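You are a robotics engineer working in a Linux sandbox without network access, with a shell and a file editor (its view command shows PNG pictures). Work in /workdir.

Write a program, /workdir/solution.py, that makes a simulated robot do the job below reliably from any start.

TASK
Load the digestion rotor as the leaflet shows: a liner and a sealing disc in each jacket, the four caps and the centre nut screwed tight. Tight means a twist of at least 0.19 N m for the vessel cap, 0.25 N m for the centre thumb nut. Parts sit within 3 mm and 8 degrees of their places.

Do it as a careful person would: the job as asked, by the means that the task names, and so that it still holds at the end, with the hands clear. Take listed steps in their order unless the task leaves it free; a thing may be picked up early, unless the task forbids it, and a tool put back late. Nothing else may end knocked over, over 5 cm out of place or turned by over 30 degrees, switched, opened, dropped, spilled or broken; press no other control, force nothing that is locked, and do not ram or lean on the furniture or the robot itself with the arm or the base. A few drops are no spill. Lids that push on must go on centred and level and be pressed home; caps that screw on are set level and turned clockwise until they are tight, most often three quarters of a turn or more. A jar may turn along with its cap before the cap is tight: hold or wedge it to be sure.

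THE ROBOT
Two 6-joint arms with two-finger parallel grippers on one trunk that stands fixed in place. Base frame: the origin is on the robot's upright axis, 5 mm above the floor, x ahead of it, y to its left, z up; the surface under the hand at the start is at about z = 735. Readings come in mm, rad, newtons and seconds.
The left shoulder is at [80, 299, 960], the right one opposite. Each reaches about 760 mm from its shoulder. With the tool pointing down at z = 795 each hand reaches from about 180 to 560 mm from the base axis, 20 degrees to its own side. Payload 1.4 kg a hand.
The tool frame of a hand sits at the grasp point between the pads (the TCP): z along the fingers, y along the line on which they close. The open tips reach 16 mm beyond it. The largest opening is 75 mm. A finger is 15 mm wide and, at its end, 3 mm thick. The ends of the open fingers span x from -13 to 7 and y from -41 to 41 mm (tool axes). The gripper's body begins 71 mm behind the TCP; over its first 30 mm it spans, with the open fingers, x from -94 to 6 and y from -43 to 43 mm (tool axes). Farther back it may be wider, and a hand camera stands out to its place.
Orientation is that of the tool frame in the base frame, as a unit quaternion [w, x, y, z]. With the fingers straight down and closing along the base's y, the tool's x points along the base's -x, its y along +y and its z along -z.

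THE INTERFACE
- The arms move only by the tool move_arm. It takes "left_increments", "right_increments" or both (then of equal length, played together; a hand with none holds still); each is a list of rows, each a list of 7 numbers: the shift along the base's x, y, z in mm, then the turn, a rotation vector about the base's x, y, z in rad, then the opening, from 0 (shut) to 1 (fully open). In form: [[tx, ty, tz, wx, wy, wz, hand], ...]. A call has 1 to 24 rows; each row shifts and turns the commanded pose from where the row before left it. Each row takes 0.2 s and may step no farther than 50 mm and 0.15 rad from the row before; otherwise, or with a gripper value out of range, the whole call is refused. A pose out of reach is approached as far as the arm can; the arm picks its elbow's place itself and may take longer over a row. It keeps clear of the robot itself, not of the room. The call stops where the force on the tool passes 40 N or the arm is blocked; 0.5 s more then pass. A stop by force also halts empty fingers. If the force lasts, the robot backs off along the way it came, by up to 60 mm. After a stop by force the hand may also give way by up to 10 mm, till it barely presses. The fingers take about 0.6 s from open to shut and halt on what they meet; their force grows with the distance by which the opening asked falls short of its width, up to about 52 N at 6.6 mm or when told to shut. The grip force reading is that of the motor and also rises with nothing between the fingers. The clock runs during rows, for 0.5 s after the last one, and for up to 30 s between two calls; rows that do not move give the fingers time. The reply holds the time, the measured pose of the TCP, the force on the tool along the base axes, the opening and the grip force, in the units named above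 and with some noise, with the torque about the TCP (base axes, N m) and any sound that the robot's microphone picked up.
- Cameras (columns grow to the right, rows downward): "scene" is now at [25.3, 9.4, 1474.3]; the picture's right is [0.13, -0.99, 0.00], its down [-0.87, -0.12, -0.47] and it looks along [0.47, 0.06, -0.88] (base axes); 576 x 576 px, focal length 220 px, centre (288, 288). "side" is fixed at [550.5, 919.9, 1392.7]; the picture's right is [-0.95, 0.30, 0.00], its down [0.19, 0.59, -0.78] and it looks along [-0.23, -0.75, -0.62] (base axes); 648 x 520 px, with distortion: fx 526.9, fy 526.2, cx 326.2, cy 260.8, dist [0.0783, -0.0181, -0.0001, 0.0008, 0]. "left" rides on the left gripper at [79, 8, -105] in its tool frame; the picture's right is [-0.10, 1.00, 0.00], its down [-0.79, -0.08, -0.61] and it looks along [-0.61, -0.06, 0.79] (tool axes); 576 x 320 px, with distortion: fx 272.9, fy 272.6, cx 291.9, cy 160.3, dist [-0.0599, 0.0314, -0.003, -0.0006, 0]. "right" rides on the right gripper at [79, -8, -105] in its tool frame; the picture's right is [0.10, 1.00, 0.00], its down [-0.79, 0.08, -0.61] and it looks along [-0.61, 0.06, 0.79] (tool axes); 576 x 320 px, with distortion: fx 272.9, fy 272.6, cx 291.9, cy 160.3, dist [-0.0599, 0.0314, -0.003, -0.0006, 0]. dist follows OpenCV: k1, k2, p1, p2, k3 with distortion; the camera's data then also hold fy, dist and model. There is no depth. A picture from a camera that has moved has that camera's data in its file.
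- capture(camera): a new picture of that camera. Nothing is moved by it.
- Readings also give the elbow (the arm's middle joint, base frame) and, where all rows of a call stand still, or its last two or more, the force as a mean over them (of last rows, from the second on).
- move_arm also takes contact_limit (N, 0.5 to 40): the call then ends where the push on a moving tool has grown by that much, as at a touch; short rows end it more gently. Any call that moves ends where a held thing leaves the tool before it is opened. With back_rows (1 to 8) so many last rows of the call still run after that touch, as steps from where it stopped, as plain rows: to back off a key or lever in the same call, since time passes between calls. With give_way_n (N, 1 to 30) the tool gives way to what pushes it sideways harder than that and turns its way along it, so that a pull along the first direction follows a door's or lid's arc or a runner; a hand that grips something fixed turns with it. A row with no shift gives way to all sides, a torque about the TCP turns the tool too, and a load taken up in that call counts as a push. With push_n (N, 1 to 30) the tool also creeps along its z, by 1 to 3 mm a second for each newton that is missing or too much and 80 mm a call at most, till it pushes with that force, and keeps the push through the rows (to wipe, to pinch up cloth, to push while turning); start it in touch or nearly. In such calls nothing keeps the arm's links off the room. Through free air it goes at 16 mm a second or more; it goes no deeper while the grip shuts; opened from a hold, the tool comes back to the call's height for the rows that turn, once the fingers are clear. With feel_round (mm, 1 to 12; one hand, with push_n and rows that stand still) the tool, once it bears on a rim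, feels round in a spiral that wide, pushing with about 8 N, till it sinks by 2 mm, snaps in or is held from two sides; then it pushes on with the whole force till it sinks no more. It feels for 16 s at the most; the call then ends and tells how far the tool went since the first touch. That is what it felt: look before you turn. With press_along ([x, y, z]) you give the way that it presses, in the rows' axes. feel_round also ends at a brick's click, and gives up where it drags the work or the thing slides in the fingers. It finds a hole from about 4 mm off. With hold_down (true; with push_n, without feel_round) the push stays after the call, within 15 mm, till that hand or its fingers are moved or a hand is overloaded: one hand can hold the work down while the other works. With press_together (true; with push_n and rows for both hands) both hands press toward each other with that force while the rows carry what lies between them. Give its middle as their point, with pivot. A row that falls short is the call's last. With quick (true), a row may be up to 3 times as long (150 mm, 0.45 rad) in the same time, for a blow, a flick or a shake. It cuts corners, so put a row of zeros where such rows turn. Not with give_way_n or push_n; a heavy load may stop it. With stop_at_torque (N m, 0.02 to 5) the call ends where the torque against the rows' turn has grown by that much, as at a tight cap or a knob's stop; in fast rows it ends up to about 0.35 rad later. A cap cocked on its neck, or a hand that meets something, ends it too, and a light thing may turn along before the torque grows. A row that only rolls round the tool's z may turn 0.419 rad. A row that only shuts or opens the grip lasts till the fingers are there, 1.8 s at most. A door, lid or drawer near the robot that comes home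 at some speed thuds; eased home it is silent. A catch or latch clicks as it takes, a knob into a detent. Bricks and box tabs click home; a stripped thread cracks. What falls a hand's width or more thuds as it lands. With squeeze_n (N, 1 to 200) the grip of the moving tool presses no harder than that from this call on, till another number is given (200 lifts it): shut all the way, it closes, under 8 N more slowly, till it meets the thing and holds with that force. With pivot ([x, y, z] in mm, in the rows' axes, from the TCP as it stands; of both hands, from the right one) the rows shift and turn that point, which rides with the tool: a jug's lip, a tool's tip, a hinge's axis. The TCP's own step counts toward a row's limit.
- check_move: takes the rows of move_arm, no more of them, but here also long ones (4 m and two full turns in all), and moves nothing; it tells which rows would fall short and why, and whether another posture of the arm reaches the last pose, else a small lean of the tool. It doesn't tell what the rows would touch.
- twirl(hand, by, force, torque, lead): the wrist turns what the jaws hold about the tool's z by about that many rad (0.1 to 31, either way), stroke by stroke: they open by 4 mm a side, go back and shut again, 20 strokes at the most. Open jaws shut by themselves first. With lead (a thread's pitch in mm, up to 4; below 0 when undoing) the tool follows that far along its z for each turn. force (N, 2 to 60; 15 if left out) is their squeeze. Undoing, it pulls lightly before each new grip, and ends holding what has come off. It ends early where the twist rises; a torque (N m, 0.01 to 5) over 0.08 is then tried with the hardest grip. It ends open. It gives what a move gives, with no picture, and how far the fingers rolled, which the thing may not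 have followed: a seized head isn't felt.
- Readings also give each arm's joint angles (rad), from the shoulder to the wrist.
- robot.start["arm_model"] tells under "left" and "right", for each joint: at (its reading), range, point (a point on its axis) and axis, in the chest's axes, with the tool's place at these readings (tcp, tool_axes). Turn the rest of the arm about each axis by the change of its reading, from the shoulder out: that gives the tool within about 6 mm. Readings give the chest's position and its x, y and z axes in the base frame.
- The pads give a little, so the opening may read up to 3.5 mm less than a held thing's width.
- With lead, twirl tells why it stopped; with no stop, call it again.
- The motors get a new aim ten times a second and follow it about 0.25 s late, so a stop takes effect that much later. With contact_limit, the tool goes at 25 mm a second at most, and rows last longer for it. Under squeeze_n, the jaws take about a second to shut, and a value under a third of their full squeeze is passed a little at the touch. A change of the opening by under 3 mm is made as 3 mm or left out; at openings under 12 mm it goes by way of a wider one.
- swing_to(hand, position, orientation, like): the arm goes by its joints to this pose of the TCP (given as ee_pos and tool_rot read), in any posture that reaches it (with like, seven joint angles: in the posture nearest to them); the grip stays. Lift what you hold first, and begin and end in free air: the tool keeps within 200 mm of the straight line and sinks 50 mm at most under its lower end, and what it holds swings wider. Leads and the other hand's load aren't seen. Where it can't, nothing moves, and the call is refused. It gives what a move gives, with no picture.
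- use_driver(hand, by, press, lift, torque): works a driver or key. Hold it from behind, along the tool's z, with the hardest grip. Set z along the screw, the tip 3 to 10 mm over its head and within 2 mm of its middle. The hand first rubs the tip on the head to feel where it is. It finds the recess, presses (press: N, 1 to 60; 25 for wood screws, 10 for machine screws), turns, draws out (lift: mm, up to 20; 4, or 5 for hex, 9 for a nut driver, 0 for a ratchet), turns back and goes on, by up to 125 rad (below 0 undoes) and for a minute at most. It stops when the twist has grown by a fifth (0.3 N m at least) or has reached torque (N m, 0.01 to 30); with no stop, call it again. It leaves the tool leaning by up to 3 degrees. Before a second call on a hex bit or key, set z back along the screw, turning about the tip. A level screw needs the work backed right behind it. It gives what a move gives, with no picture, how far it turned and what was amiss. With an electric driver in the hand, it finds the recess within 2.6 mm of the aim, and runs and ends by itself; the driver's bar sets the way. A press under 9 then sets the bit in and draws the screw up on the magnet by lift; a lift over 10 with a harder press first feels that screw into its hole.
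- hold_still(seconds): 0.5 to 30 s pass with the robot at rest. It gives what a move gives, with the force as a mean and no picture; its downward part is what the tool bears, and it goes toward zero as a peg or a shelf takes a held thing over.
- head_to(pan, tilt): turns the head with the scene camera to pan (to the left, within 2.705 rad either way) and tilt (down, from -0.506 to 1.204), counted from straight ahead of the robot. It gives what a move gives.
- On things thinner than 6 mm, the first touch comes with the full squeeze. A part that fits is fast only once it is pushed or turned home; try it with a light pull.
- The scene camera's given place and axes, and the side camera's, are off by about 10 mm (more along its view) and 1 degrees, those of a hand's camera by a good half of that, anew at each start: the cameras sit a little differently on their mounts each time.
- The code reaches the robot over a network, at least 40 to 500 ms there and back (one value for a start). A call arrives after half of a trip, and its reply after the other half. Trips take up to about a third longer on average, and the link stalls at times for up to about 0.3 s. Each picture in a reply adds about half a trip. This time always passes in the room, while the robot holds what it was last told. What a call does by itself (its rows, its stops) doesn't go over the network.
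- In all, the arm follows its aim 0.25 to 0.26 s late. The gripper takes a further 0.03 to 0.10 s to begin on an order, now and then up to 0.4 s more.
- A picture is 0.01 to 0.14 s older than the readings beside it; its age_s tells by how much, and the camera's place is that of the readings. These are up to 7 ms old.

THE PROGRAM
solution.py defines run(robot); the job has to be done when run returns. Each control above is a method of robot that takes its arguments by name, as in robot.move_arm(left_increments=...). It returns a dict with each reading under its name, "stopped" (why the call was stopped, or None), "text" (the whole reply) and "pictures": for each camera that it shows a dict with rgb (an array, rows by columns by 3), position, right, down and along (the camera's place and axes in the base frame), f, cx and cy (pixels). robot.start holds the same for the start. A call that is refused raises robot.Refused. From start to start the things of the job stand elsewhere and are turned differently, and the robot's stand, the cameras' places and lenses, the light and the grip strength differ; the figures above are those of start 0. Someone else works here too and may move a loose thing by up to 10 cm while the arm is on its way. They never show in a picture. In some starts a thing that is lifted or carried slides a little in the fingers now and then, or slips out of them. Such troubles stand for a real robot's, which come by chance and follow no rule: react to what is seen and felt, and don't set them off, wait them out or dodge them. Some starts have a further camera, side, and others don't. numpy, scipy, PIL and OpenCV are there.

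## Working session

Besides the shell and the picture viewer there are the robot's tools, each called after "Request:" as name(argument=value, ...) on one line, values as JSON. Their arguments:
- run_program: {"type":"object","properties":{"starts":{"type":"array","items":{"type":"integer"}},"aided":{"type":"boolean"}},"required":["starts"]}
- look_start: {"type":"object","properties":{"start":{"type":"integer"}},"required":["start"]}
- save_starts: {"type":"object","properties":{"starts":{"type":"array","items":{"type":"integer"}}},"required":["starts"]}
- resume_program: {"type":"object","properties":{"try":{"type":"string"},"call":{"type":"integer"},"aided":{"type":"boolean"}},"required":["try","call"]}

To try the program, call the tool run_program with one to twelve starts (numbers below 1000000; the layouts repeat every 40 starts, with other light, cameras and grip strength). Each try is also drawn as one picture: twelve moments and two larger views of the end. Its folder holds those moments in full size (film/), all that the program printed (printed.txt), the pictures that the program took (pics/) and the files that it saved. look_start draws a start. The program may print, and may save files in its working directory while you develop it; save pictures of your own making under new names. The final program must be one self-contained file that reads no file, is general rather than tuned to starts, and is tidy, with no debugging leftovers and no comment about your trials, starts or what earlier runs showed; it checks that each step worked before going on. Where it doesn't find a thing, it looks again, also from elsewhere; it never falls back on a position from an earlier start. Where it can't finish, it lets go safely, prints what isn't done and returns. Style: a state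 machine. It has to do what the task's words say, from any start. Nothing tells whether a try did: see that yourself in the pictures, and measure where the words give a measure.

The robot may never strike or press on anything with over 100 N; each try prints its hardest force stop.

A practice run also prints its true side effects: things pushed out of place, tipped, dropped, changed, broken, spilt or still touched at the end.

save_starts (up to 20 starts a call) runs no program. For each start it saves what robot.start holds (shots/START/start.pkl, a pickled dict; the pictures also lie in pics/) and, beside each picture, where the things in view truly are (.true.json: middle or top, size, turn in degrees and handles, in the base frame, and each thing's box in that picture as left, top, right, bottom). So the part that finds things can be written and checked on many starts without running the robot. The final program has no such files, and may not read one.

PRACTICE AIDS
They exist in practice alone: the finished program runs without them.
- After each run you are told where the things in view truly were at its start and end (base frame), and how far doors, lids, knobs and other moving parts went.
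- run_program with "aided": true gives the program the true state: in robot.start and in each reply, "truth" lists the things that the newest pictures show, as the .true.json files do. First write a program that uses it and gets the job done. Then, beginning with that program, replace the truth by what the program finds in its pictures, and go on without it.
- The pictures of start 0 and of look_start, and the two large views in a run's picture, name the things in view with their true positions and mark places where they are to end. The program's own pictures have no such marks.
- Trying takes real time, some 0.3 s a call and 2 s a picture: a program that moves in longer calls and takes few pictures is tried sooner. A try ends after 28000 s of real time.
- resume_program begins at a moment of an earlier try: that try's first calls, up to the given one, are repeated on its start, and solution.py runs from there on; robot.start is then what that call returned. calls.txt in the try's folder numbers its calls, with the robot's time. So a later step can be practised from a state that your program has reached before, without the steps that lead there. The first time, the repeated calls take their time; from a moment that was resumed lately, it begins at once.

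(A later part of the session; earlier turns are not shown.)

View /workdir/v/a.png

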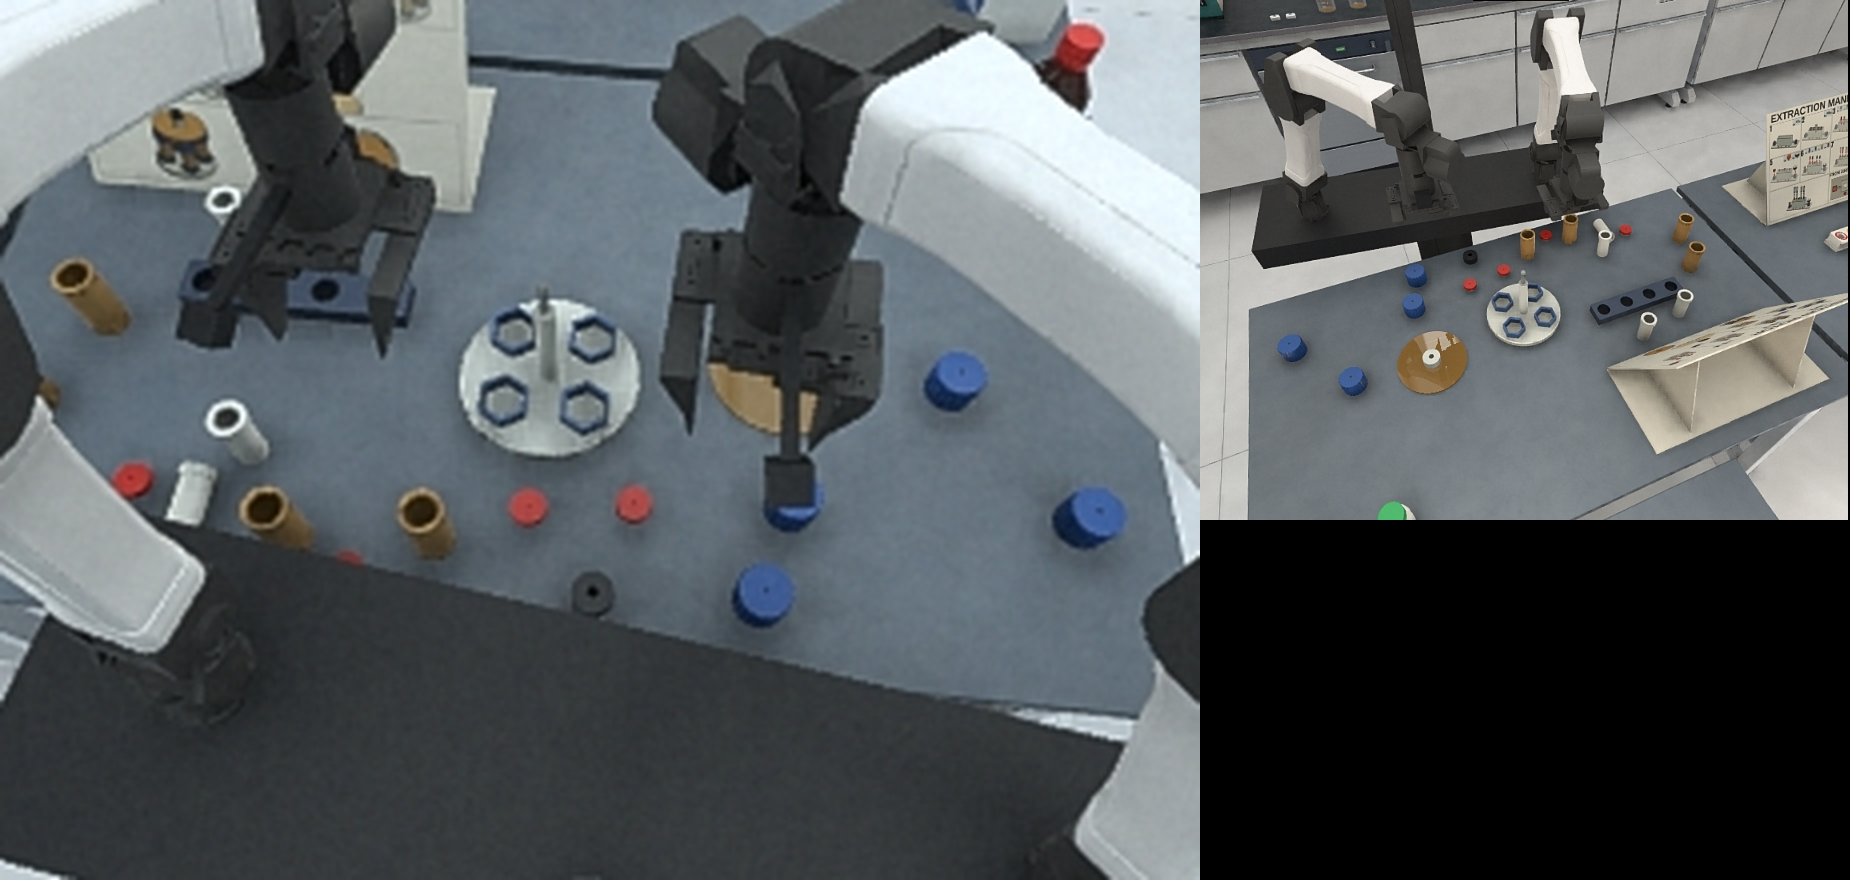

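View /workdir/v/m1.png

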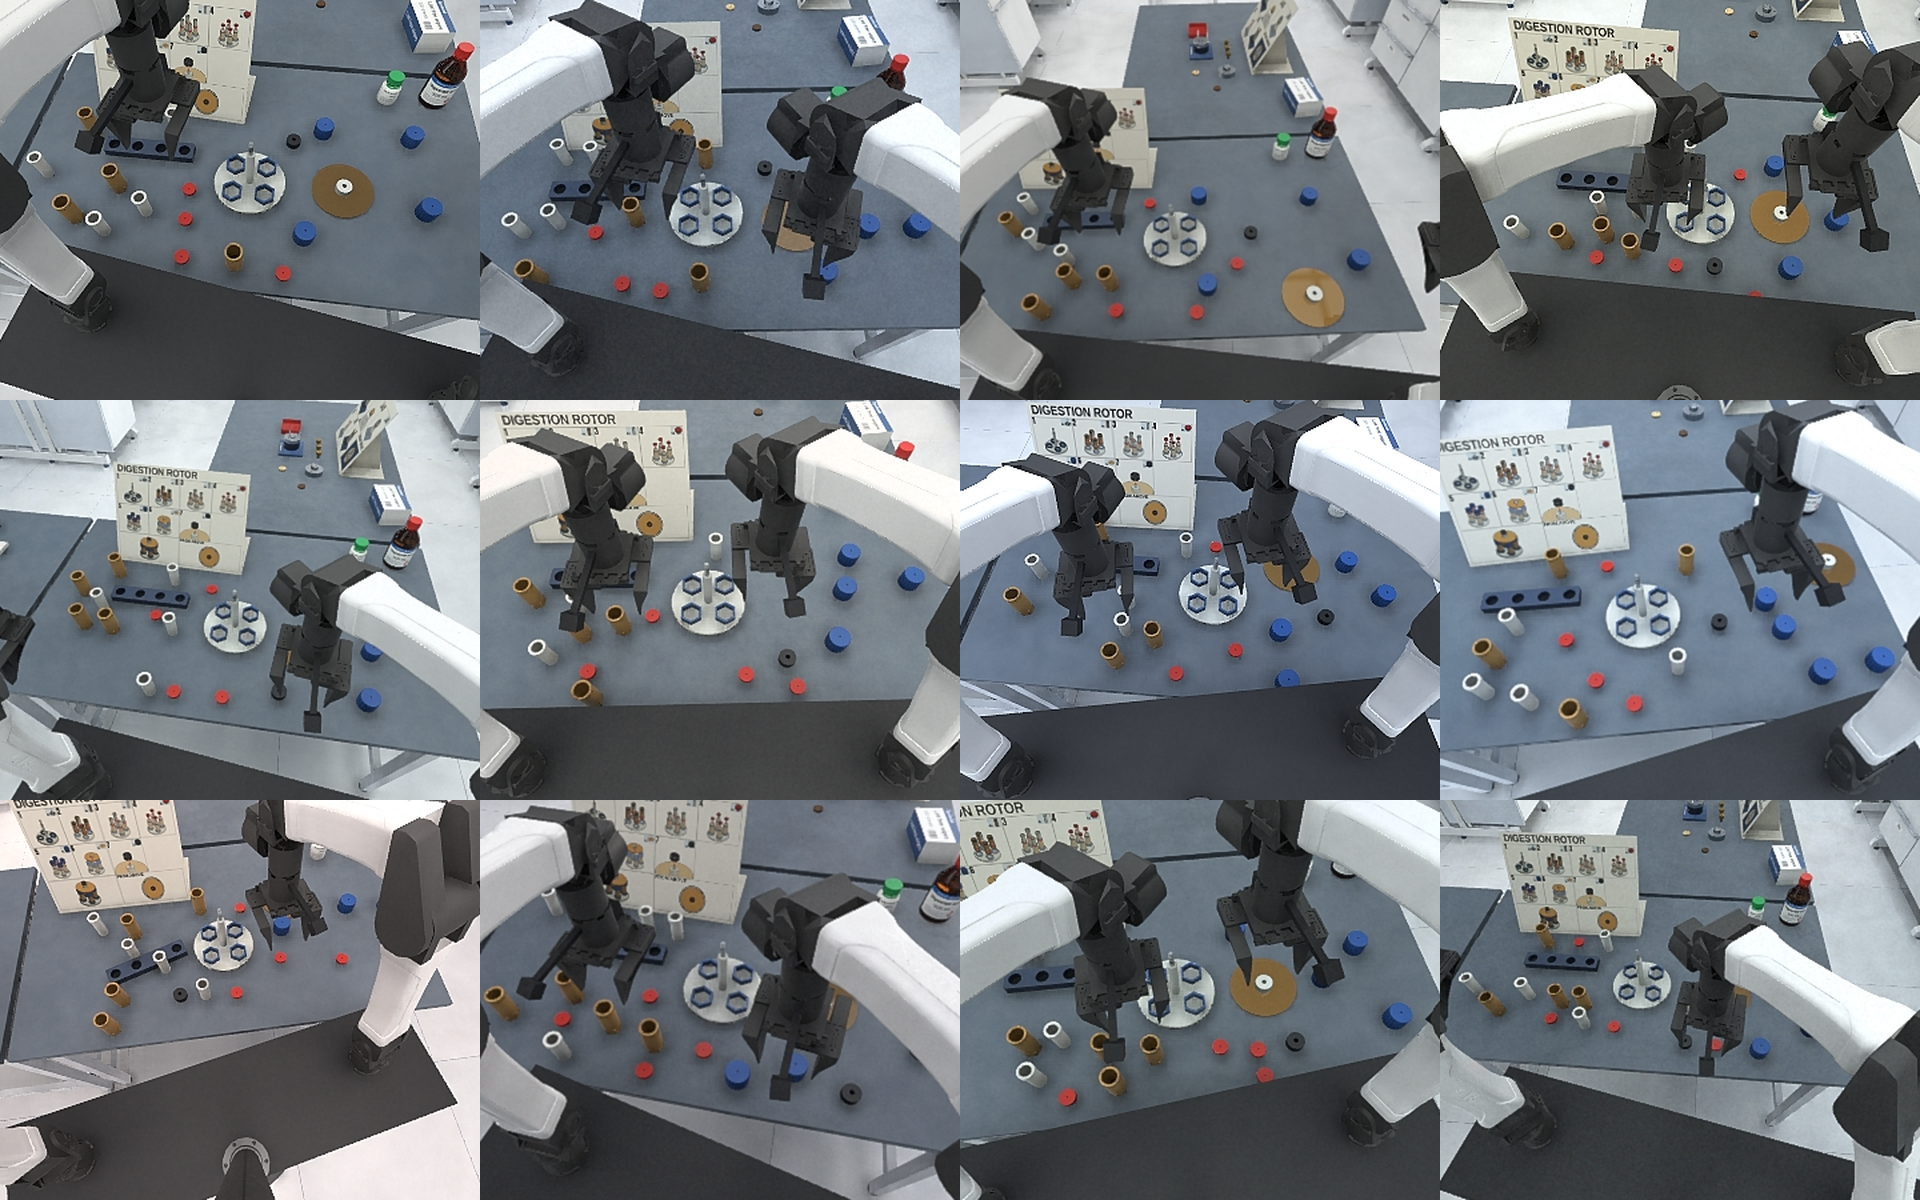

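```bash
cd /workdir; mkdir -p dev; cat > dev/base.py <<'E'
import math
import time
import numpy as np
import cv2
from scipy.spatial.transform import Rotation as Rot


def rotm(v):
    return Rot.from_rotvec(np.asarray(v, float)).as_matrix()


def rotv(R):
    return Rot.from_matrix(R).as_rotvec()


def quat2m(q):
    return Rot.from_quat([q[1], q[2], q[3], q[0]]).as_matrix()


def m2quat(R):
    x, y, z, w = Rot.from_matrix(R).as_quat()
    return [w, x, y, z]


DOWN = np.diag([-1.0, 1.0, -1.0])


def tool_R(yaw, tilt=0.0):
    return rotm([0, 0, yaw]) @ rotm([0, -tilt, 0]) @ DOWN


class Kin:
    def __init__(self, model, chest):
        idx = [0, 1, 3, 4, 5, 6]
        self.at = np.array(model['at'])[idx]
        self.rng = np.array(model['range'])[idx]
        self.pt = np.array(model['point'])[idx] + chest
        self.ax = np.array(model['axis'])[idx]
        self.ax /= np.linalg.norm(self.ax, axis=1)[:, None]
        self.p0 = np.array(model['tcp']) + chest
        self.R0 = Rot.from_matrix(np.array(model['tool_axes']).T).as_matrix()

    def fk(self, q, full=False):
        R = np.eye(3); t = np.zeros(3); pts = []; axs = []
        for i in range(6):
            pts.append(R @ self.pt[i] + t); axs.append(R @ self.ax[i])
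            Ri = cv2.Rodrigues(self.ax[i] * (q[i] - self.at[i]))[0]
            t = t + R @ (self.pt[i] - Ri @ self.pt[i]); R = R @ Ri
        p = R @ self.p0 + t
        if full:
            return p, R @ self.R0, np.array(pts), np.array(axs)
        return p, R @ self.R0
E
cat > dev/e1.py <<'E'

class H:
    def __init__(s, robot, side):
        s.r = robot; s.side = side; s.upd(robot.start); s.cp = s.p.copy(); s.cR = s.R.copy(); s.g = 1.0
    def upd(s, d):
        s.d = d; s.p = np.array(d[s.side + '_ee_pos']); s.R = quat2m(d[s.side + '_tool_rot'])
    def go(s, p, R, g=None, step=30, **kw):
        if g is not None: s.g = g
        dp = np.array(p, float) - s.cp; dr = rotv(R @ s.cR.T)
        n = max(1, int(np.ceil(max(np.linalg.norm(dp) / step, np.linalg.norm(dr) / 0.12))))
        t0 = time.time()
        d = s.r.move_arm(**{s.side + '_increments': [list(dp / n) + list(dr / n) + [s.g]] * n}, **kw)
        s.cp = np.array(p, float); s.cR = R; s.upd(d)
        print(s.side, 'real %.2f' % (time.time() - t0), 't', d['time_s'], 'cmd', np.round(p, 1), 'err', np.round(s.p - s.cp, 1), np.round(np.degrees(rotv(s.R @ R.T)), 2), 'F', d[s.side + '_force'], d[s.side + '_wrist_torque'], d['stopped'], list(d['pictures']), d[s.side + '_joint angles'])
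        return d

def run(robot):
    import os, sys
    print(os.getcwd(), os.listdir('.'), sys.version, os.cpu_count(), [m for m in dir(robot) if not m.startswith('_')])
    print([t['name'] for t in robot.start.get('truth', [])] if isinstance(robot.start.get('truth'), list) else robot.start.get('truth'))
    L = H(robot, 'left'); R = H(robot, 'right')
    d = L.go(L.cp, L.cR)
    print(d['text'])
    L.go(L.cp, L.cR); L.go(L.cp, L.cR)
    L.go([520, 330, 1000], tool_R(0, 0.6))
    L.go(L.cp, L.cR); L.go(L.cp, L.cR)
    t0 = time.time(); d = robot.capture(camera='left'); print(time.time() - t0, d.keys(), d['text'], d.get('truth'))
    L.go([620, 330, 1030], tool_R(0, 0.8))
    robot.capture(camera='left')
    L.go([660, 400, 1060], tool_R(0, 0.9))
    robot.capture(camera='left')
    L.go([670, 260, 1060], tool_R(0, 0.9))
    robot.capture(camera='left')
    L.go([650, 260, 970], tool_R(0, 0.9))
    robot.capture(camera='left')
    L.go([650, 400, 970], tool_R(0, 0.9))
    robot.capture(camera='left')
    R.go([430, 30, 920], tool_R(0, 0))
    d = robot.capture(camera='right'); print(d.get('truth'))
    R.go([380, -260, 850], tool_R(0, 0))
    d = robot.capture(camera='right'); print(d.get('truth'))
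    for i in range(6):
        R.go(R.cp + [1, 0, 0], R.cR)
    for i in range(8):
        R.go(R.cp + [-1, 0, 0], R.cR)
    for i in range(6):
        R.go(R.cp + [0, 1, 0], R.cR)
    for i in range(8):
        R.go(R.cp + [0, -1, 0], R.cR)
    for i in range(6):
        R.go(R.cp + [0, 0, 2], R.cR)
    for i in range(8):
        R.go(R.cp + [0, 0, -2], R.cR)
    d = robot.capture(camera='scene'); print(d.get('truth'))
E
cat dev/base.py dev/e1.py > solution.py
```

```text
(no output)
```

Request:
run_program(starts=[0], aided=true)

```text
start 0: the program ran to its end; ended at 67 s after 64 calls; force stops 0; side effects: none; picture: runs/004_start0/film.png
truly, at the start (base frame, mm): pressure jacket middle [410.0, 337.0, 775.0], turned -40.0 degrees; sample liner middle [451.0, 263.0, 771.0], turned -116.0 degrees; sealing disc middle [207.0, -15.0, 744.0], turned 150.0 degrees; pressure jacket middle [598.0, 395.0, 775.0], turned 15.0 degrees; sample liner middle [316.0, 394.0, 771.0], turned -119.0 degrees; sealing disc middle [370.0, 199.0, 744.0], turned 57.0 degrees; pressure jacket middle [445.0, 482.0, 775.0], turned 100.0 degrees; sample liner middle [371.0, 492.0, 771.0], turned -125.0 degrees; sealing disc middle [605.0, 32.0, 744.0], turned 71.0 degrees; pressure jacket middle [678.0, 99.0, 775.0], turned -111.0 degrees; sample liner middle [255.0, 209.0, 771.0], turned 98.0 degrees; sealing disc middle [298.0, 8.0, 744.0], turned -138.0 degrees; rotor shield middle [426.0, -161.0, 747.0], turned -88.0 degrees; vessel cap middle [255.0, -85.0, 754.0], turned -103.0 degrees; vessel cap middle [465.0, -337.0, 754.0], turned 78.0 degrees; vessel cap middle [584.0, -360.0, 754.0], turned -101.0 degrees
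truly, at the end (base frame, mm): pressure jacket middle [410.0, 337.0, 775.0], turned -40.0 degrees; sample liner middle [451.0, 263.0, 771.0], turned -116.0 degrees; sealing disc middle [207.0, -15.0, 744.0], turned 150.0 degrees; pressure jacket middle [598.0, 395.0, 775.0], turned 15.0 degrees; sample liner middle [316.0, 394.0, 771.0], turned -119.0 degrees; sealing disc middle [370.0, 199.0, 744.0], turned 57.0 degrees; pressure jacket middle [445.0, 482.0, 775.0], turned 100.0 degrees; sample liner middle [371.0, 492.0, 771.0], turned -125.0 degrees; sealing disc middle [605.0, 32.0, 744.0], turned 71.0 degrees; pressure jacket middle [678.0, 99.0, 775.0], turned -111.0 degrees; sample liner middle [255.0, 209.0, 771.0], turned 98.0 degrees; sealing disc middle [298.0, 8.0, 744.0], turned -138.0 degrees; rotor shield middle [426.0, -161.0, 747.0], turned -88.0 degrees; vessel cap middle [255.0, -85.0, 754.0], turned -103.0 degrees; vessel cap middle [465.0, -337.0, 754.0], turned 78.0 degrees; vessel cap middle [584.0, -360.0, 754.0], turned -101.0 degrees
 1.969, 0.869, 1.578, -0.007]
right real 0.62 t 66.4 cmd [ 378. -262.  846.] err [-35.  -41.2  16.1] [-0.34 -0.92  0.  ] F [-3.5, 0.2, 1.0] [-0.1, -0.01, 0.03] None [] [-0.007, 0.293, 0.0, 1.969, 0.866, 1.578, -0.007]
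[{'name': 'pressure jacket', 'centre': [410.0, 337.0, 775.0], 'size': [38.0, 40.0, 80.0], 'yaw': -40.0, 'tilt': 0, 'foot_top_z': [735.0, 815.0]}, {'name': 'sample liner', 'centre': [451.0, 263.0, 771.0], 'size': [34.0, 34.0, 72.0], 'yaw': -116.0, 'tilt': 0, 'foot_top_z': [735.0, 807.0]}, {'name': 'sealing disc', 'centre': [207.0, -15.0, 744.0], 'size': [33.0, 33.0, 18.0], 'yaw': 150.0, 'tilt': 0, 'foot_top_z': [735.0, 753.0]}, {'name': 'pressure jacket', 'centre': [598.0, 395.0, 775.0], 'size': [38.0, 40.0, 80.0], 'yaw': 15.0, 'tilt': 0, 'foot_top_z': [735.0, 815.0]}, {'name': 'sample liner', 'centre': [316.0, 394.0, 771.0], 'size': [34.0, 34.0, 72.0], 'yaw': -119.0, 'tilt': 0, 'foot_top_z': [735.0, 807.0]}, {'name': 'sealing disc', 'centre': [370.0, 199.0, 744.0], 'size': [33.0, 33.0, 18.0], 'yaw': 57.0, 'tilt': 0, 'foot_top_z': [735.0, 753.0]}, {'name': 'pressure jacket', 'centre': [445.0, 482.0, 775.0], 'size': [38.0, 40.0, 80.0], 'yaw': 100.0, 'tilt': 0, 'foot_top_z': [735.0, 815.0]}, {'name': 'sample liner', 'centre': [371.0, 492.0, 771.0], 'size': [34.0, 34.0, 72.0], 'yaw': -125.0, 'tilt': 0, 'foot_top_z': [735.0, 807.0]}, {'name': 'sealing disc', 'centre': [605.0, 32.0, 744.0], 'size': [33.0, 33.0, 18.0], 'yaw': 71.0, 'tilt': 0, 'foot_top_z': [735.0, 753.0]}, {'name': 'pressure jacket', 'centre': [678.0, 99.0, 775.0], 'size': [38.0, 40.0, 80.0], 'yaw': -111.0, 'tilt': 0, 'foot_top_z': [735.0, 815.0]}, {'name': 'sample liner', 'centre': [255.0, 209.0, 771.0], 'size': [34.0, 34.0, 72.0], 'yaw': 98.0, 'tilt': 0, 'foot_top_z': [735.0, 807.0]}, {'name': 'sealing disc', 'centre': [298.0, 8.0, 744.0], 'size': [33.0, 33.0, 18.0], 'yaw': -138.0, 'tilt': 0, 'foot_top_z': [735.0, 753.0]}, {'name': 'rotor shield', 'centre': [426.0, -161.0, 747.0], 'size': [152.0, 152.0, 24.0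], 'yaw': -88.0, 'tilt': 0, 'foot_top_z': [735.0, 759.0]}, {'name': 'vessel cap', 'centre': [255.0, -85.0, 754.0], 'size': [49.0, 49.0, 38.0], 'yaw': -103.0, 'tilt': 0, 'foot_top_z': [735.0, 773.0]}, {'name': 'vessel cap', 'centre': [465.0, -337.0, 754.0], 'size': [49.0, 49.0, 38.0], 'yaw': 78.0, 'tilt': 0, 'foot_top_z': [735.0, 773.0]}, {'name': 'vessel cap', 'centre': [584.0, -360.0, 754.0], 'size': [49.0, 49.0, 38.0], 'yaw': -101.0, 'tilt': 0, 'foot_top_z': [735.0, 773.0]}]
```

```bash
cd /workdir; ls runs/004_start0 runs/004_start0/*/; cut -c1-330 runs/004_start0/printed.txt; head -20 runs/004_start0/calls.txt | cut -c1-300
```

```text
runs/004_start0:
calls.txt
film
film.png
pics
printed.txt
solution.py

runs/004_start0/film/:
00_0s.png
01_5s.png
02_18s.png
03_24s.png
04_29s.png
05_34s.png
06_44s.png
07_49s.png
08_54s.png
09_59s.png
10_67s.png
11_67s.png

runs/004_start0/pics/:
000_left.json
000_left.png
000_right.json
000_right.png
000_scene.json
000_scene.png
000_side.json
000_side.png
008_left.json
008_left.png
010_left.json
010_left.png
013_left.json
013_left.png
015_left.json
015_left.png
017_left.json
017_left.png
020_left.json
020_left.png
022_right.json
022_right.png
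025_right.json
025_right.png
076_scene.json
076_scene.png
/workdir/runs/004_start0 ['.link', 'solution.py', 'printed.txt', 'pics'] 3.13.15 (main, Aug  5 2026, 12:25:43) [GCC 15.3.0] 2 ['Refused', 'start']
['pressure jacket', 'sample liner', 'sealing disc', 'pressure jacket', 'sample liner', 'sealing disc', 'pressure jacket', 'sample liner', 'sealing disc', 'pressure jacket', 'sample liner', 'sealing disc', 'rotor shield', 'vessel cap', 'vessel cap', 'vessel cap']
left real 0.51 t 0.9 cmd [ 331.5  280.4 1007.7] err [-0.1  0.4  0. ] [0. 0. 0.] F [0.2, 1.8, 0.2] [0.01, 0.01, 0.0] None [] [0.066, 0.161, 0.0, 1.538, 1.429, 1.583, 0.068]
time_s: 0.9
left_ee_pos: [331.4, 280.8, 1007.7]
left_tool_rot: [0.007, 0.0, 1.0, 0.006]
left_force: [0.2, 1.8, 0.2]
left_mean force: [0.28, 0.2, -0.05]
left_wrist_torque: [0.01, 0.01, 0.0]
left_finger_gap: 75.0
left_grip_force: 0.2
left_joint angles: [0.066, 0.161, 0.0, 1.538, 1.429, 1.583, 0.068]
left_elbow: [122.0, 296.2, 1221.2]
right_ee_pos: [324.8, -84.5, 962.1]
right_tool_rot: [0.008, -0.002, 1.0, -0.001]
right_force: [0.4, 0.2, 0.4]
right_mean force: [0.34, -0.01, 0.1]
right_wrist_torque: [-0.04, -0.02, 0.0]
right_finger_gap: 75.0
right_grip_force: 0.0
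right_joint angles: [0.613, 0.394, 0.0, 1.417, 1.318, 1.581, 0.611]
right_elbow: [159.1, -230.2, 1204.1]
left joints allow a turn about the tool's z of: [2.269, -2.094]
chest position: [0.1, 0.2, 959.9]
chest axes: [[1.0, 0.0, 0.0], [0.0, 1.0, 0.0], [0.0, 0.0, 1.0]]
head pan, tilt: [0.131, 1.077]
left real 0.53 t 1.9 cmd [ 331.5  280.4 1007.7] err [-0.1  0.4  0. ] [0. 0. 0.] F [-0.3, -0.6, -0.6] [0.01, 0.01, 0.02] None [] [0.066, 0.161, 0.0, 1.538, 1.429, 1.583, 0.068]
left real 0.56 t 2.9 cmd [ 331.5  280.4 1007.7] err [-0.1  0.4  0. ] [0. 0. 0.] F [0.5, -0.1, 1.3] [-0.02, -0.01, 0.04] None [] [0.066, 0.161, 0.0, 1.538, 1.429, 1.583, 0.068]
left real 1.25 t 5.1 cmd [ 520  330 1000] err [-4.  -0.8  2.8] [0.26 0.44 0.32] F [1.7, -0.5, 1.6] [0.0, 0.12, -0.01] None [] [-0.07, 0.339, 0.0, 1.401, 0.81, 1.538, -0.056]
left real 0.73 t 6.1 cmd [ 520.  330. 1000.] err [-2.5 -0.7  3.2] [0.26 0.19 0.32] F [-2.4, -1.0, -0.6] [0.05, 0.04, 0.01] None [] [-0.072, 0.339, 0.0, 1.401, 0.805, 1.538, -0.056]
left real 0.56 t 7.2 cmd [ 520.  330. 1000.] err [-2.5 -0.7  3.2] [0.26 0.19 0.32] F [-2.5, -1.3, -1.3] [0.02, 0.06, 0.02] None [] [-0.072, 0.339, 0.0, 1.401, 0.805, 1.538, -0.056]
0.9543087482452393 dict_keys(['stopped', 'text', 'taken', 'truth', 'pictures']) taken [{'name': 'pressure jacket', 'centre': [410.0, 337.0, 775.0], 'size': [38.0, 40.0, 80.0], 'yaw': -40.0, 'tilt': 0, 'foot_top_z': [735.0, 815.0]}, {'name': 'sample liner', 'centre': [451.0, 263.0, 771.0], 'size': [34.0, 34.0, 72.0], 'yaw': -116.
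left real 0.96 t 9.2 cmd [ 620  330 1030] err [-3.1  1.5  2.9] [ 0.42 -0.21  0.18] F [-10.5, -1.3, -4.6] [0.03, -0.04, -0.02] None [] [-0.065, 0.6, 0.0, 0.995, 0.744, 1.532, -0.049]
left real 0.87 t 11.1 cmd [ 660  400 1060] err [ 1.1 -0.1  6.2] [ 0.22 -0.74  0.87] F [-4.3, -0.9, -0.2] [0.01, -0.09, 0.08] None [] [-0.195, 0.951, 0.0, 0.295, 0.991, 1.429, -0.113]
left real 1.24 t 13.4 cmd [ 670  260 1060] err [-0.1  2.3  9.3] [-0.21 -1.15 -0.36] F [-5.5, 1.8, -1.5] [0.0, -0.14, -0.15] None [] [0.072, 0.941, 0.0, 0.309, 0.974, 1.62, 0.042]
left real 1.13 t 15.5 cmd [650 260 970] err [-0.6  1.  -7.5] [-0.06  1.41 -0.67] F [7.6, -0.4, 2.1] [0.04, 0.15, -0.06] None [] [0.077, 0.665, 0.0, 1.216, 0.384, 1.621, 0.044]
left real 1.13 t 17.7 cmd [650 400 970] err [ 0.4 -1.3 10.8] [ 0.42 -1.26  0.46] F [-10.3, -3.1, -2.4] [0.03, -0.12, 0.11] None [] [-0.197, 0.667, 0.0, 1.166, 0.394, 1.424, -0.12]
right real 1.06 t 20.0 cmd [430  30 920] err [-30.2 -39.5  16.1] [ 0.8  -1.95  0.23] F [-8.2, -6.3, -3.5] [0.1, -0.13, 0.02] None [] [0.651, 0.895, 0.0, 0.703, 1.504, 1.58, 0.648]
[{'name': 'pressure jacket', 'centre': [410.0, 337.0, 775.0], 'size': [38.0, 40.0, 80.0], 'yaw': -40.0, 'tilt': 0, 'foot_top_z': [735.0, 815.0]}, {'name': 'sample liner', 'centre': [451.0, 263.0, 771.0], 'size': [34.0, 34.0, 72.0], 'yaw': -116.0, 'tilt': 0, 'foot_top_z': [735.0, 807.0]}, {'name': 'sealing disc', 'centre': [207.0
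right real 1.84 t 23.5 cmd [ 380 -260  850] err [-37.9 -42.2   8.5] [-0.69  0.23  0.11] F [4.9, 1.7, 0.2] [-0.09, 0.1, -0.05] None [] [0.0, 0.312, 0.0, 1.962, 0.871, 1.583, -0.002]
[{'name': 'pressure jacket', 'centre': [410.0, 337.0, 775.0], 'size': [38.0, 40.0, 80.0], 'yaw': -40.0, 'tilt': 0, 'foot_top_z': [735.0, 815.0]}, {'name': 'sample liner', 'centre': [451.0, 263.0, 771.0], 'size': [34.0, 34.0, 72.0], 'yaw': -116.0, 'tilt': 0, 'foot_top_z': [735.0, 807.0]}, {'name': 'sealing disc', 'centre': [207.0
right real 0.65 t 25.0 cmd [ 381. -260.  850.] err [-39.1 -42.2   8.5] [-0.69  0.23  0.  ] F [3.1, 1.5, -0.9] [-0.07, 0.07, -0.05] None [] [0.0, 0.312, 0.0, 1.96, 0.873, 1.583, 0.0]
right real 0.57 t 26.0 cmd [ 382. -260.  850.] err [-40.3 -42.5   8.5] [-0.69  0.34  0.  ] F [-0.7, 0.5, -0.8] [-0.07, 0.01, -0.02] None [] [-0.002, 0.312, 0.0, 1.96, 0.873, 1.583, -0.002]
right real 0.53 t 27.0 cmd [ 383. -260.  850.] err [-41.3 -42.5   8.4] [-0.69  0.34  0.  ] F [-1.4, 1.3, -1.4] [-0.1, 0.0, -0.03] None [] [-0.002, 0.312, 0.0, 1.96, 0.873, 1.583, -0.002]
right real 0.55 t 28.0 cmd [ 384. -260.  850.] err [-40.5 -42.5   9.4] [-0.69  0.11  0.  ] F [-5.2, 1.0, -1.8] [-0.11, -0.01, -0.04] None [] [-0.002, 0.314, 0.0, 1.955, 0.874, 1.583, -0.002]
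right real 0.56 t 29.0 cmd [ 385. -260.  850.] err [-40.6 -42.2   9.8] [-0.69 -0.11  0.  ] F [-3.5, -0.9, -1.0] [-0.09, -0.01, -0.02] None [] [0.0, 0.314, 0.0, 1.953, 0.873, 1.583, -0.002]
right real 0.70 t 30.0 cmd [ 386. -260.  850.] err [-39.5 -42.1  10.8] [-0.69 -0.46  0.  ] F [-4.7, 0.2, -0.4] [-0.1, 0.0, -0.03] None [] [-0.002, 0.314, 0.0, 1.946, 0.873, 1.583, -0.002]
right real 0.56 t 31.0 cmd [ 385. -260.  850.] err [-38.5 -42.   10.8] [-0.69 -0.46  0.  ] F [-3.6, -0.1, -0.5] [-0.06, 0.03, -0.05] None [] [0.0, 0.314, 0.0, 1.946, 0.873, 1.583, -0.002]
right real 0.56 t 32.0 cmd [ 384. -260.  850.] err [-37.5 -42.   10.8] [-0.69 -0.46  0.  ] F [-0.8, 1.0, 0.0] [-0.07, 0.0, -0.02] None [] [0.0, 0.314, 0.0, 1.946, 0.873, 1.583, -0.002]
right real 0.55 t 33.0 cmd [ 383. -260.  850.] err [-36.4 -42.1  10.9] [-0.69 -0.46  0.  ] F [-0.2, 0.4, 0.2] [-0.1, 0.03, -0.02] None [] [0.0, 0.312, 0.0, 1.946, 0.873, 1.583, -0.002]
right real 0.53 t 34.0 cmd [ 382. -260.  850.] err [-35.5 -41.8  11. ] [-0.69 -0.46  0.11] F [1.2, 0.7, 0.0] [-0.07, -0.02, -0.02] None [] [0.0, 0.312, 0.0, 1.946, 0.873, 1.583, -0.002]
right real 0.66 t 35.1 cmd [ 381. -260.  850.] err [-34.5 -41.8  11.1] [-0.69 -0.46  0.11] F [3.9, 1.4, -0.2] [-0.09, 0.0, -0.01] None [] [0.0, 0.312, 0.0, 1.946, 0.873, 1.583, -0.002]
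right real 0.55 t 36.1 cmd [ 380. -260.  850.] err [-34.7 -41.9  10.4] [-0.69 -0.34  0.11] F [2.4, 0.9, -0.9] [-0.08, 0.0, -0.05] None [] [0.0, 0.312, 0.0, 1.951, 0.873, 1.583, -0.002]
right real 0.52 t 37.1 cmd [ 379. -260.  850.] err [-33.9 -42.2  10.5] [-0.69 -0.34  0.  ] F [4.2, 0.9, 0.6] [-0.09, 0.03, -0.02] None [] [-0.002, 0.312, 0.0, 1.951, 0.873, 1.583, -0.002]
right real 0.55 t 38.1 cmd [ 378. -260.  850.] err [-35.  -42.1   9.6] [-0.69  0.    0.11] F [4.2, 0.4, -0.4] [-0.06, 0.04, 0.0] None [] [0.0, 0.311, 0.0, 1.958, 0.871, 1.583, -0.002]
right real 0.55 t 39.1 cmd [ 378. -259.  850.] err [-35.  -43.1   9.6] [-0.69  0.    0.11] F [3.9, -0.1, -0.8] [-0.08, 0.02, 0.02] None [] [0.0, 0.311, 0.0, 1.958, 0.871, 1.583, -0.002]
right real 0.69 t 40.1 cmd [ 378. -258.  850.] err [-35.1 -43.6   9.6] [-0.69  0.    0.11] F [4.1, 0.9, -0.6] [-0.09, 0.03, -0.02] None [] [0.002, 0.311, 0.0, 1.958, 0.871, 1.583, 0.0]
right real 0.54 t 41.1 cmd [ 378. -257.  850.] err [-34.8 -44.1  10.1] [-0.69 -0.11  0.23] F [4.2, 0.0, -0.3] [-0.1, 0.03, 0.04] None [] [0.003, 0.309, 0.0, 1.958, 0.873, 1.583, 0.0]
right real 0.54 t 42.1 cmd [ 378. -256.  850.] err [-34.8 -44.5   9.8] [-0.69 -0.23  0.23] F [4.8, -1.5, 0.4] [-0.11, 0.02, 0.04] None [] [0.005, 0.309, 0.0, 1.958, 0.871, 1.583, 0.002]
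right real 0.54 t 43.2 cmd [ 378. -255.  850.] err [-34.8 -44.4  10. ] [-0.69 -0.11  0.23] F [3.3, -0.2, -0.2] [-0.08, 0.0, 0.03] None [] [0.009, 0.309, 0.0, 1.958, 0.871, 1.583, 0.005]
right real 0.53 t 44.2 cmd [ 378. -254.  850.] err [-34.8 -45.4  10. ] [-0.69 -0.11  0.23] F [3.4, -0.8, -0.9] [-0.06, 0.05, 0.0] None [] [0.009, 0.309, 0.0, 1.958, 0.871, 1.583, 0.005]
right real 0.68 t 45.2 cmd [ 378. -255.  850.] err [-34.8 -44.6   9.9] [-0.69 -0.11  0.23] F [3.1, -0.2, -0.9] [-0.1, 0.0, -0.01] None [] [0.007, 0.309, 0.0, 1.958, 0.873, 1.583, 0.005]
right real 0.53 t 46.2 cmd [ 378. -256.  850.] err [-34.8 -43.6   9.9] [-0.69 -0.11  0.23] F [3.8, -0.7, -0.1] [-0.05, 0.02, 0.02] None [] [0.007, 0.309, 0.0, 1.958, 0.871, 1.583, 0.005]
right real 0.55 t 47.2 cmd [ 378. -257.  850.] err [-35.7 -43.1   9.9] [-0.69 -0.11  0.11] F [4.5, -0.5, -0.7] [-0.05, 0.03, 0.01] None [] [0.005, 0.307, 0.0, 1.962, 0.871, 1.583, 0.005]
right real 0.53 t 48.2 cmd [ 378. -258.  850.] err [-35.7 -42.4   9.8] [-0.69 -0.11  0.  ] F [4.1, 0.0, 0.4] [-0.1, 0.05, 0.02] None [] [0.005, 0.307, 0.0, 1.962, 0.871, 1.583, 0.003]
right real 0.54 t 49.2 cmd [ 378. -259.  850.] err [-35.6 -42.1  10.1] [-0.69 -0.11  0.  ] F [3.9, -0.5, -0.5] [-0.08, 0.02, -0.01] None [] [0.003, 0.307, 0.0, 1.962, 0.871, 1.583, 0.003]
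right real 0.69 t 50.2 cmd [ 378. -260.  850.] err [-35.6 -41.3  10.1] [-0.69 -0.11  0.  ] F [4.0, 0.4, -0.4] [-0.09, 0.02, -0.07] None [] [0.002, 0.307, 0.0, 1.962, 0.871, 1.583, 0.003]
right real 0.58 t 51.2 cmd [ 378. -261.  850.] err [-36.1 -40.9   9.8] [-0.69 -0.11  0.  ] F [7.1, -0.2, 0.5] [-0.03, 0.07, 0.05] None [] [0.0, 0.304, 0.0, 1.965, 0.869, 1.583, 0.0]
right real 0.55 t 52.3 cmd [ 378. -262.  850.] err [-36.4 -41.8   9.9] [-0.69 -0.11  0.  ] F [4.1, 0.6, 0.0] [-0.07, 0.04, -0.03] None [] [-0.005, 0.305, 0.0, 1.965, 0.871, 1.583, -0.005]
right real 0.54 t 53.3 cmd [ 378. -262.  852.] err [-36.7 -42.2   8.1] [-0.69  0.    0.  ] F [2.1, 0.6, -0.5] [-0.06, 0.01, -0.03] None [] [-0.007, 0.305, 0.0, 1.965, 0.873, 1.583, -0.007]
right real 0.56 t 54.3 cmd [ 378. -262.  854.] err [-36.8 -42.    6.6] [-0.69  0.    0.  ] F [2.1, 0.6, -1.6] [-0.06, -0.03, -0.04] None [] [-0.007, 0.302, 0.0, 1.965, 0.874, 1.583, -0.007]
right real 0.69 t 55.3 cmd [ 378. -262.  856.] err [-38.4 -41.7   6.5] [-0.69  0.23  0.11] F [2.5, -0.2, -3.1] [-0.09, -0.1, -0.02] None [] [-0.005, 0.298, 0.0, 1.963, 0.883, 1.583, -0.007]
right real 0.56 t 56.3 cmd [ 378. -262.  858.] err [-38.6 -41.5   5.7] [-0.69  0.34  0.11] F [-1.7, 0.3, -2.6] [-0.1, -0.04, -0.04] None [] [-0.003, 0.297, 0.0, 1.96, 0.89, 1.583, -0.005]
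right real 0.56 t 57.3 cmd [ 378. -262.  860.] err [-38.  -42.3   6.1] [-0.69  0.34  0.  ] F [-0.3, 1.1, -2.6] [-0.1, -0.08, 0.0] None [] [-0.007, 0.295, 0.0, 1.951, 0.899, 1.583, -0.007]
right real 0.57 t 58.3 cmd [ 378. -262.  862.] err [-38.5 -42.1   6.3] [-0.69  0.34  0.  ] F [0.1, 1.2, -3.1] [-0.1, -0.04, -0.03] None [] [-0.007, 0.29, 0.0, 1.95, 0.908, 1.583, -0.007]
right real 0.55 t 59.3 cmd [ 378. -262.  860.] err [-38.1 -42.    8. ] [-0.69  0.23  0.  ] F [0.1, 0.9, -1.6] [-0.09, 0.01, 0.02] None [] [-0.005, 0.29, 0.0, 1.951, 0.904, 1.583, -0.007]
right real 0.74 t 60.4 cmd [ 378. -262.  858.] err [-38.  -42.    9.9] [-0.69  0.23  0.  ] F [-1.2, 0.8, -0.5] [-0.07, -0.01, -0.02] None [] [-0.005, 0.29, 0.0, 1.951, 0.904, 1.583, -0.007]
right real 0.62 t 61.4 cmd [ 378. -262.  856.] err [-37.2 -42.3  11.7] [-0.69  0.    0.  ] F [0.8, 0.1, 0.1] [-0.05, 0.06, -0.03] None [] [-0.005, 0.29, 0.0, 1.951, 0.901, 1.583, -0.007]
right real 0.62 t 62.4 cmd [ 378. -262.  854.] err [-34.9 -41.8  12.8] [-0.69 -0.57  0.11] F [1.5, 0.1, 0.5] [-0.05, 0.03, -0.02] None [] [-0.005, 0.29, 0.0, 1.951, 0.89, 1.583, -0.007]
right real 0.62 t 63.4 cmd [ 378. -262.  852.] err [-34.4 -41.5  14.2] [-0.69 -0.8   0.11] F [2.7, -0.1, 1.8] [-0.07, 0.08, 0.01] None [] [-0.005, 0.29, 0.0, 1.955, 0.883, 1.583, -0.005]
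right real 0.62 t 64.4 cmd [ 378. -262.  850.] err [-34.2 -41.9  14.7] [-0.69 -0.92  0.  ] F [1.2, 1.2, 1.4] [-0.09, 0.06, -0.01] None [] [-0.005, 0.29, 0.0, 1.96, 0.876, 1.583, -0.007]
right real 0.77 t 65.4 cmd [ 378. -262.  848.] err [-35.5 -41.6  14.8] [-0.34 -0.8   0.  ] F [-3.6, 1.0, -0.4] [-0.08, -0.03, -0.04] None [] [-0.007, 0.291, 0.0, 1.969, 0.869, 1.578, -0.007]
right real 0.62 t 66.4 cmd [ 378. -262.  846.] err [-35.  -41.2  16.1] [-0.34 -0.92  0.  ] F [-3.5, 0.2, 1.0] [-0.1, -0.01, 0.03] None [] [-0.007, 0.293, 0.0, 1.969, 0.866, 1.578, -0.007]
[{'name': 'pressure jacket', 'centre': [410.0, 337.0, 775.0], 'size': [38.0, 40.0, 80.0], 'yaw': -40.0, 'tilt': 0, 'foot_top_z': [735.0, 815.0]}, {'name': 'sample liner', 'centre': [451.0, 263.0, 771.0], 'size': [34.0, 34.0, 72.0], 'yaw': -116.0, 'tilt': 0, 'foot_top_z': [735.0, 807.0]}, {'name': 'sealing disc', 'centre': [207.0
1 0.9 s move_arm
2 1.9 s move_arm
3 2.9 s move_arm
4 5.1 s move_arm
5 6.1 s move_arm
6 7.2 s move_arm
7 7.5 s capture
8 9.2 s move_arm
9 9.5 s capture
10 11.1 s move_arm
11 11.3 s capture
12 13.4 s move_arm
13 13.7 s capture
14 15.5 s move_arm
15 15.8 s capture
16 17.7 s move_arm
17 18.1 s capture
18 20.0 s move_arm
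19 20.3 s capture
20 23.5 s move_arm
```

View /workdir/runs/004_start0/film.png

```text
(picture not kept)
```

```bash
cd /workdir; cat > mont.py <<'E'
import sys
from PIL import Image, ImageDraw
def mont(files, out, cols=2, scale=1.6, flip=True):
    ims=[]
    for f in files:
        im=Image.open(f).convert('RGB')
        if flip and ('left' in f or 'right' in f): im=im.rotate(180)
        im=im.resize((int(im.width*scale),int(im.height*scale)),Image.LANCZOS)
        ImageDraw.Draw(im).text((3,3),f.split('/')[-1],fill=(255,255,0))
        ims.append(im)
    w=max(i.width for i in ims); h=max(i.height for i in ims)
    rows=(len(ims)+cols-1)//cols
    W=Image.new('RGB',(w*min(cols,len(ims)),h*rows))
    for k,im in enumerate(ims): W.paste(im,((k%cols)*w,(k//cols)*h))
    W.save(out)
if __name__=='__main__':
    mont(sys.argv[4:], sys.argv[1], int(sys.argv[2]), float(sys.argv[3]))
E
P=runs/004_start0/pics; python3 mont.py v/a.png 2 1.6 $P/008_left.png $P/010_left.png $P/013_left.png $P/015_left.png $P/017_left.png $P/020_left.png
```

```text
(no output)
```

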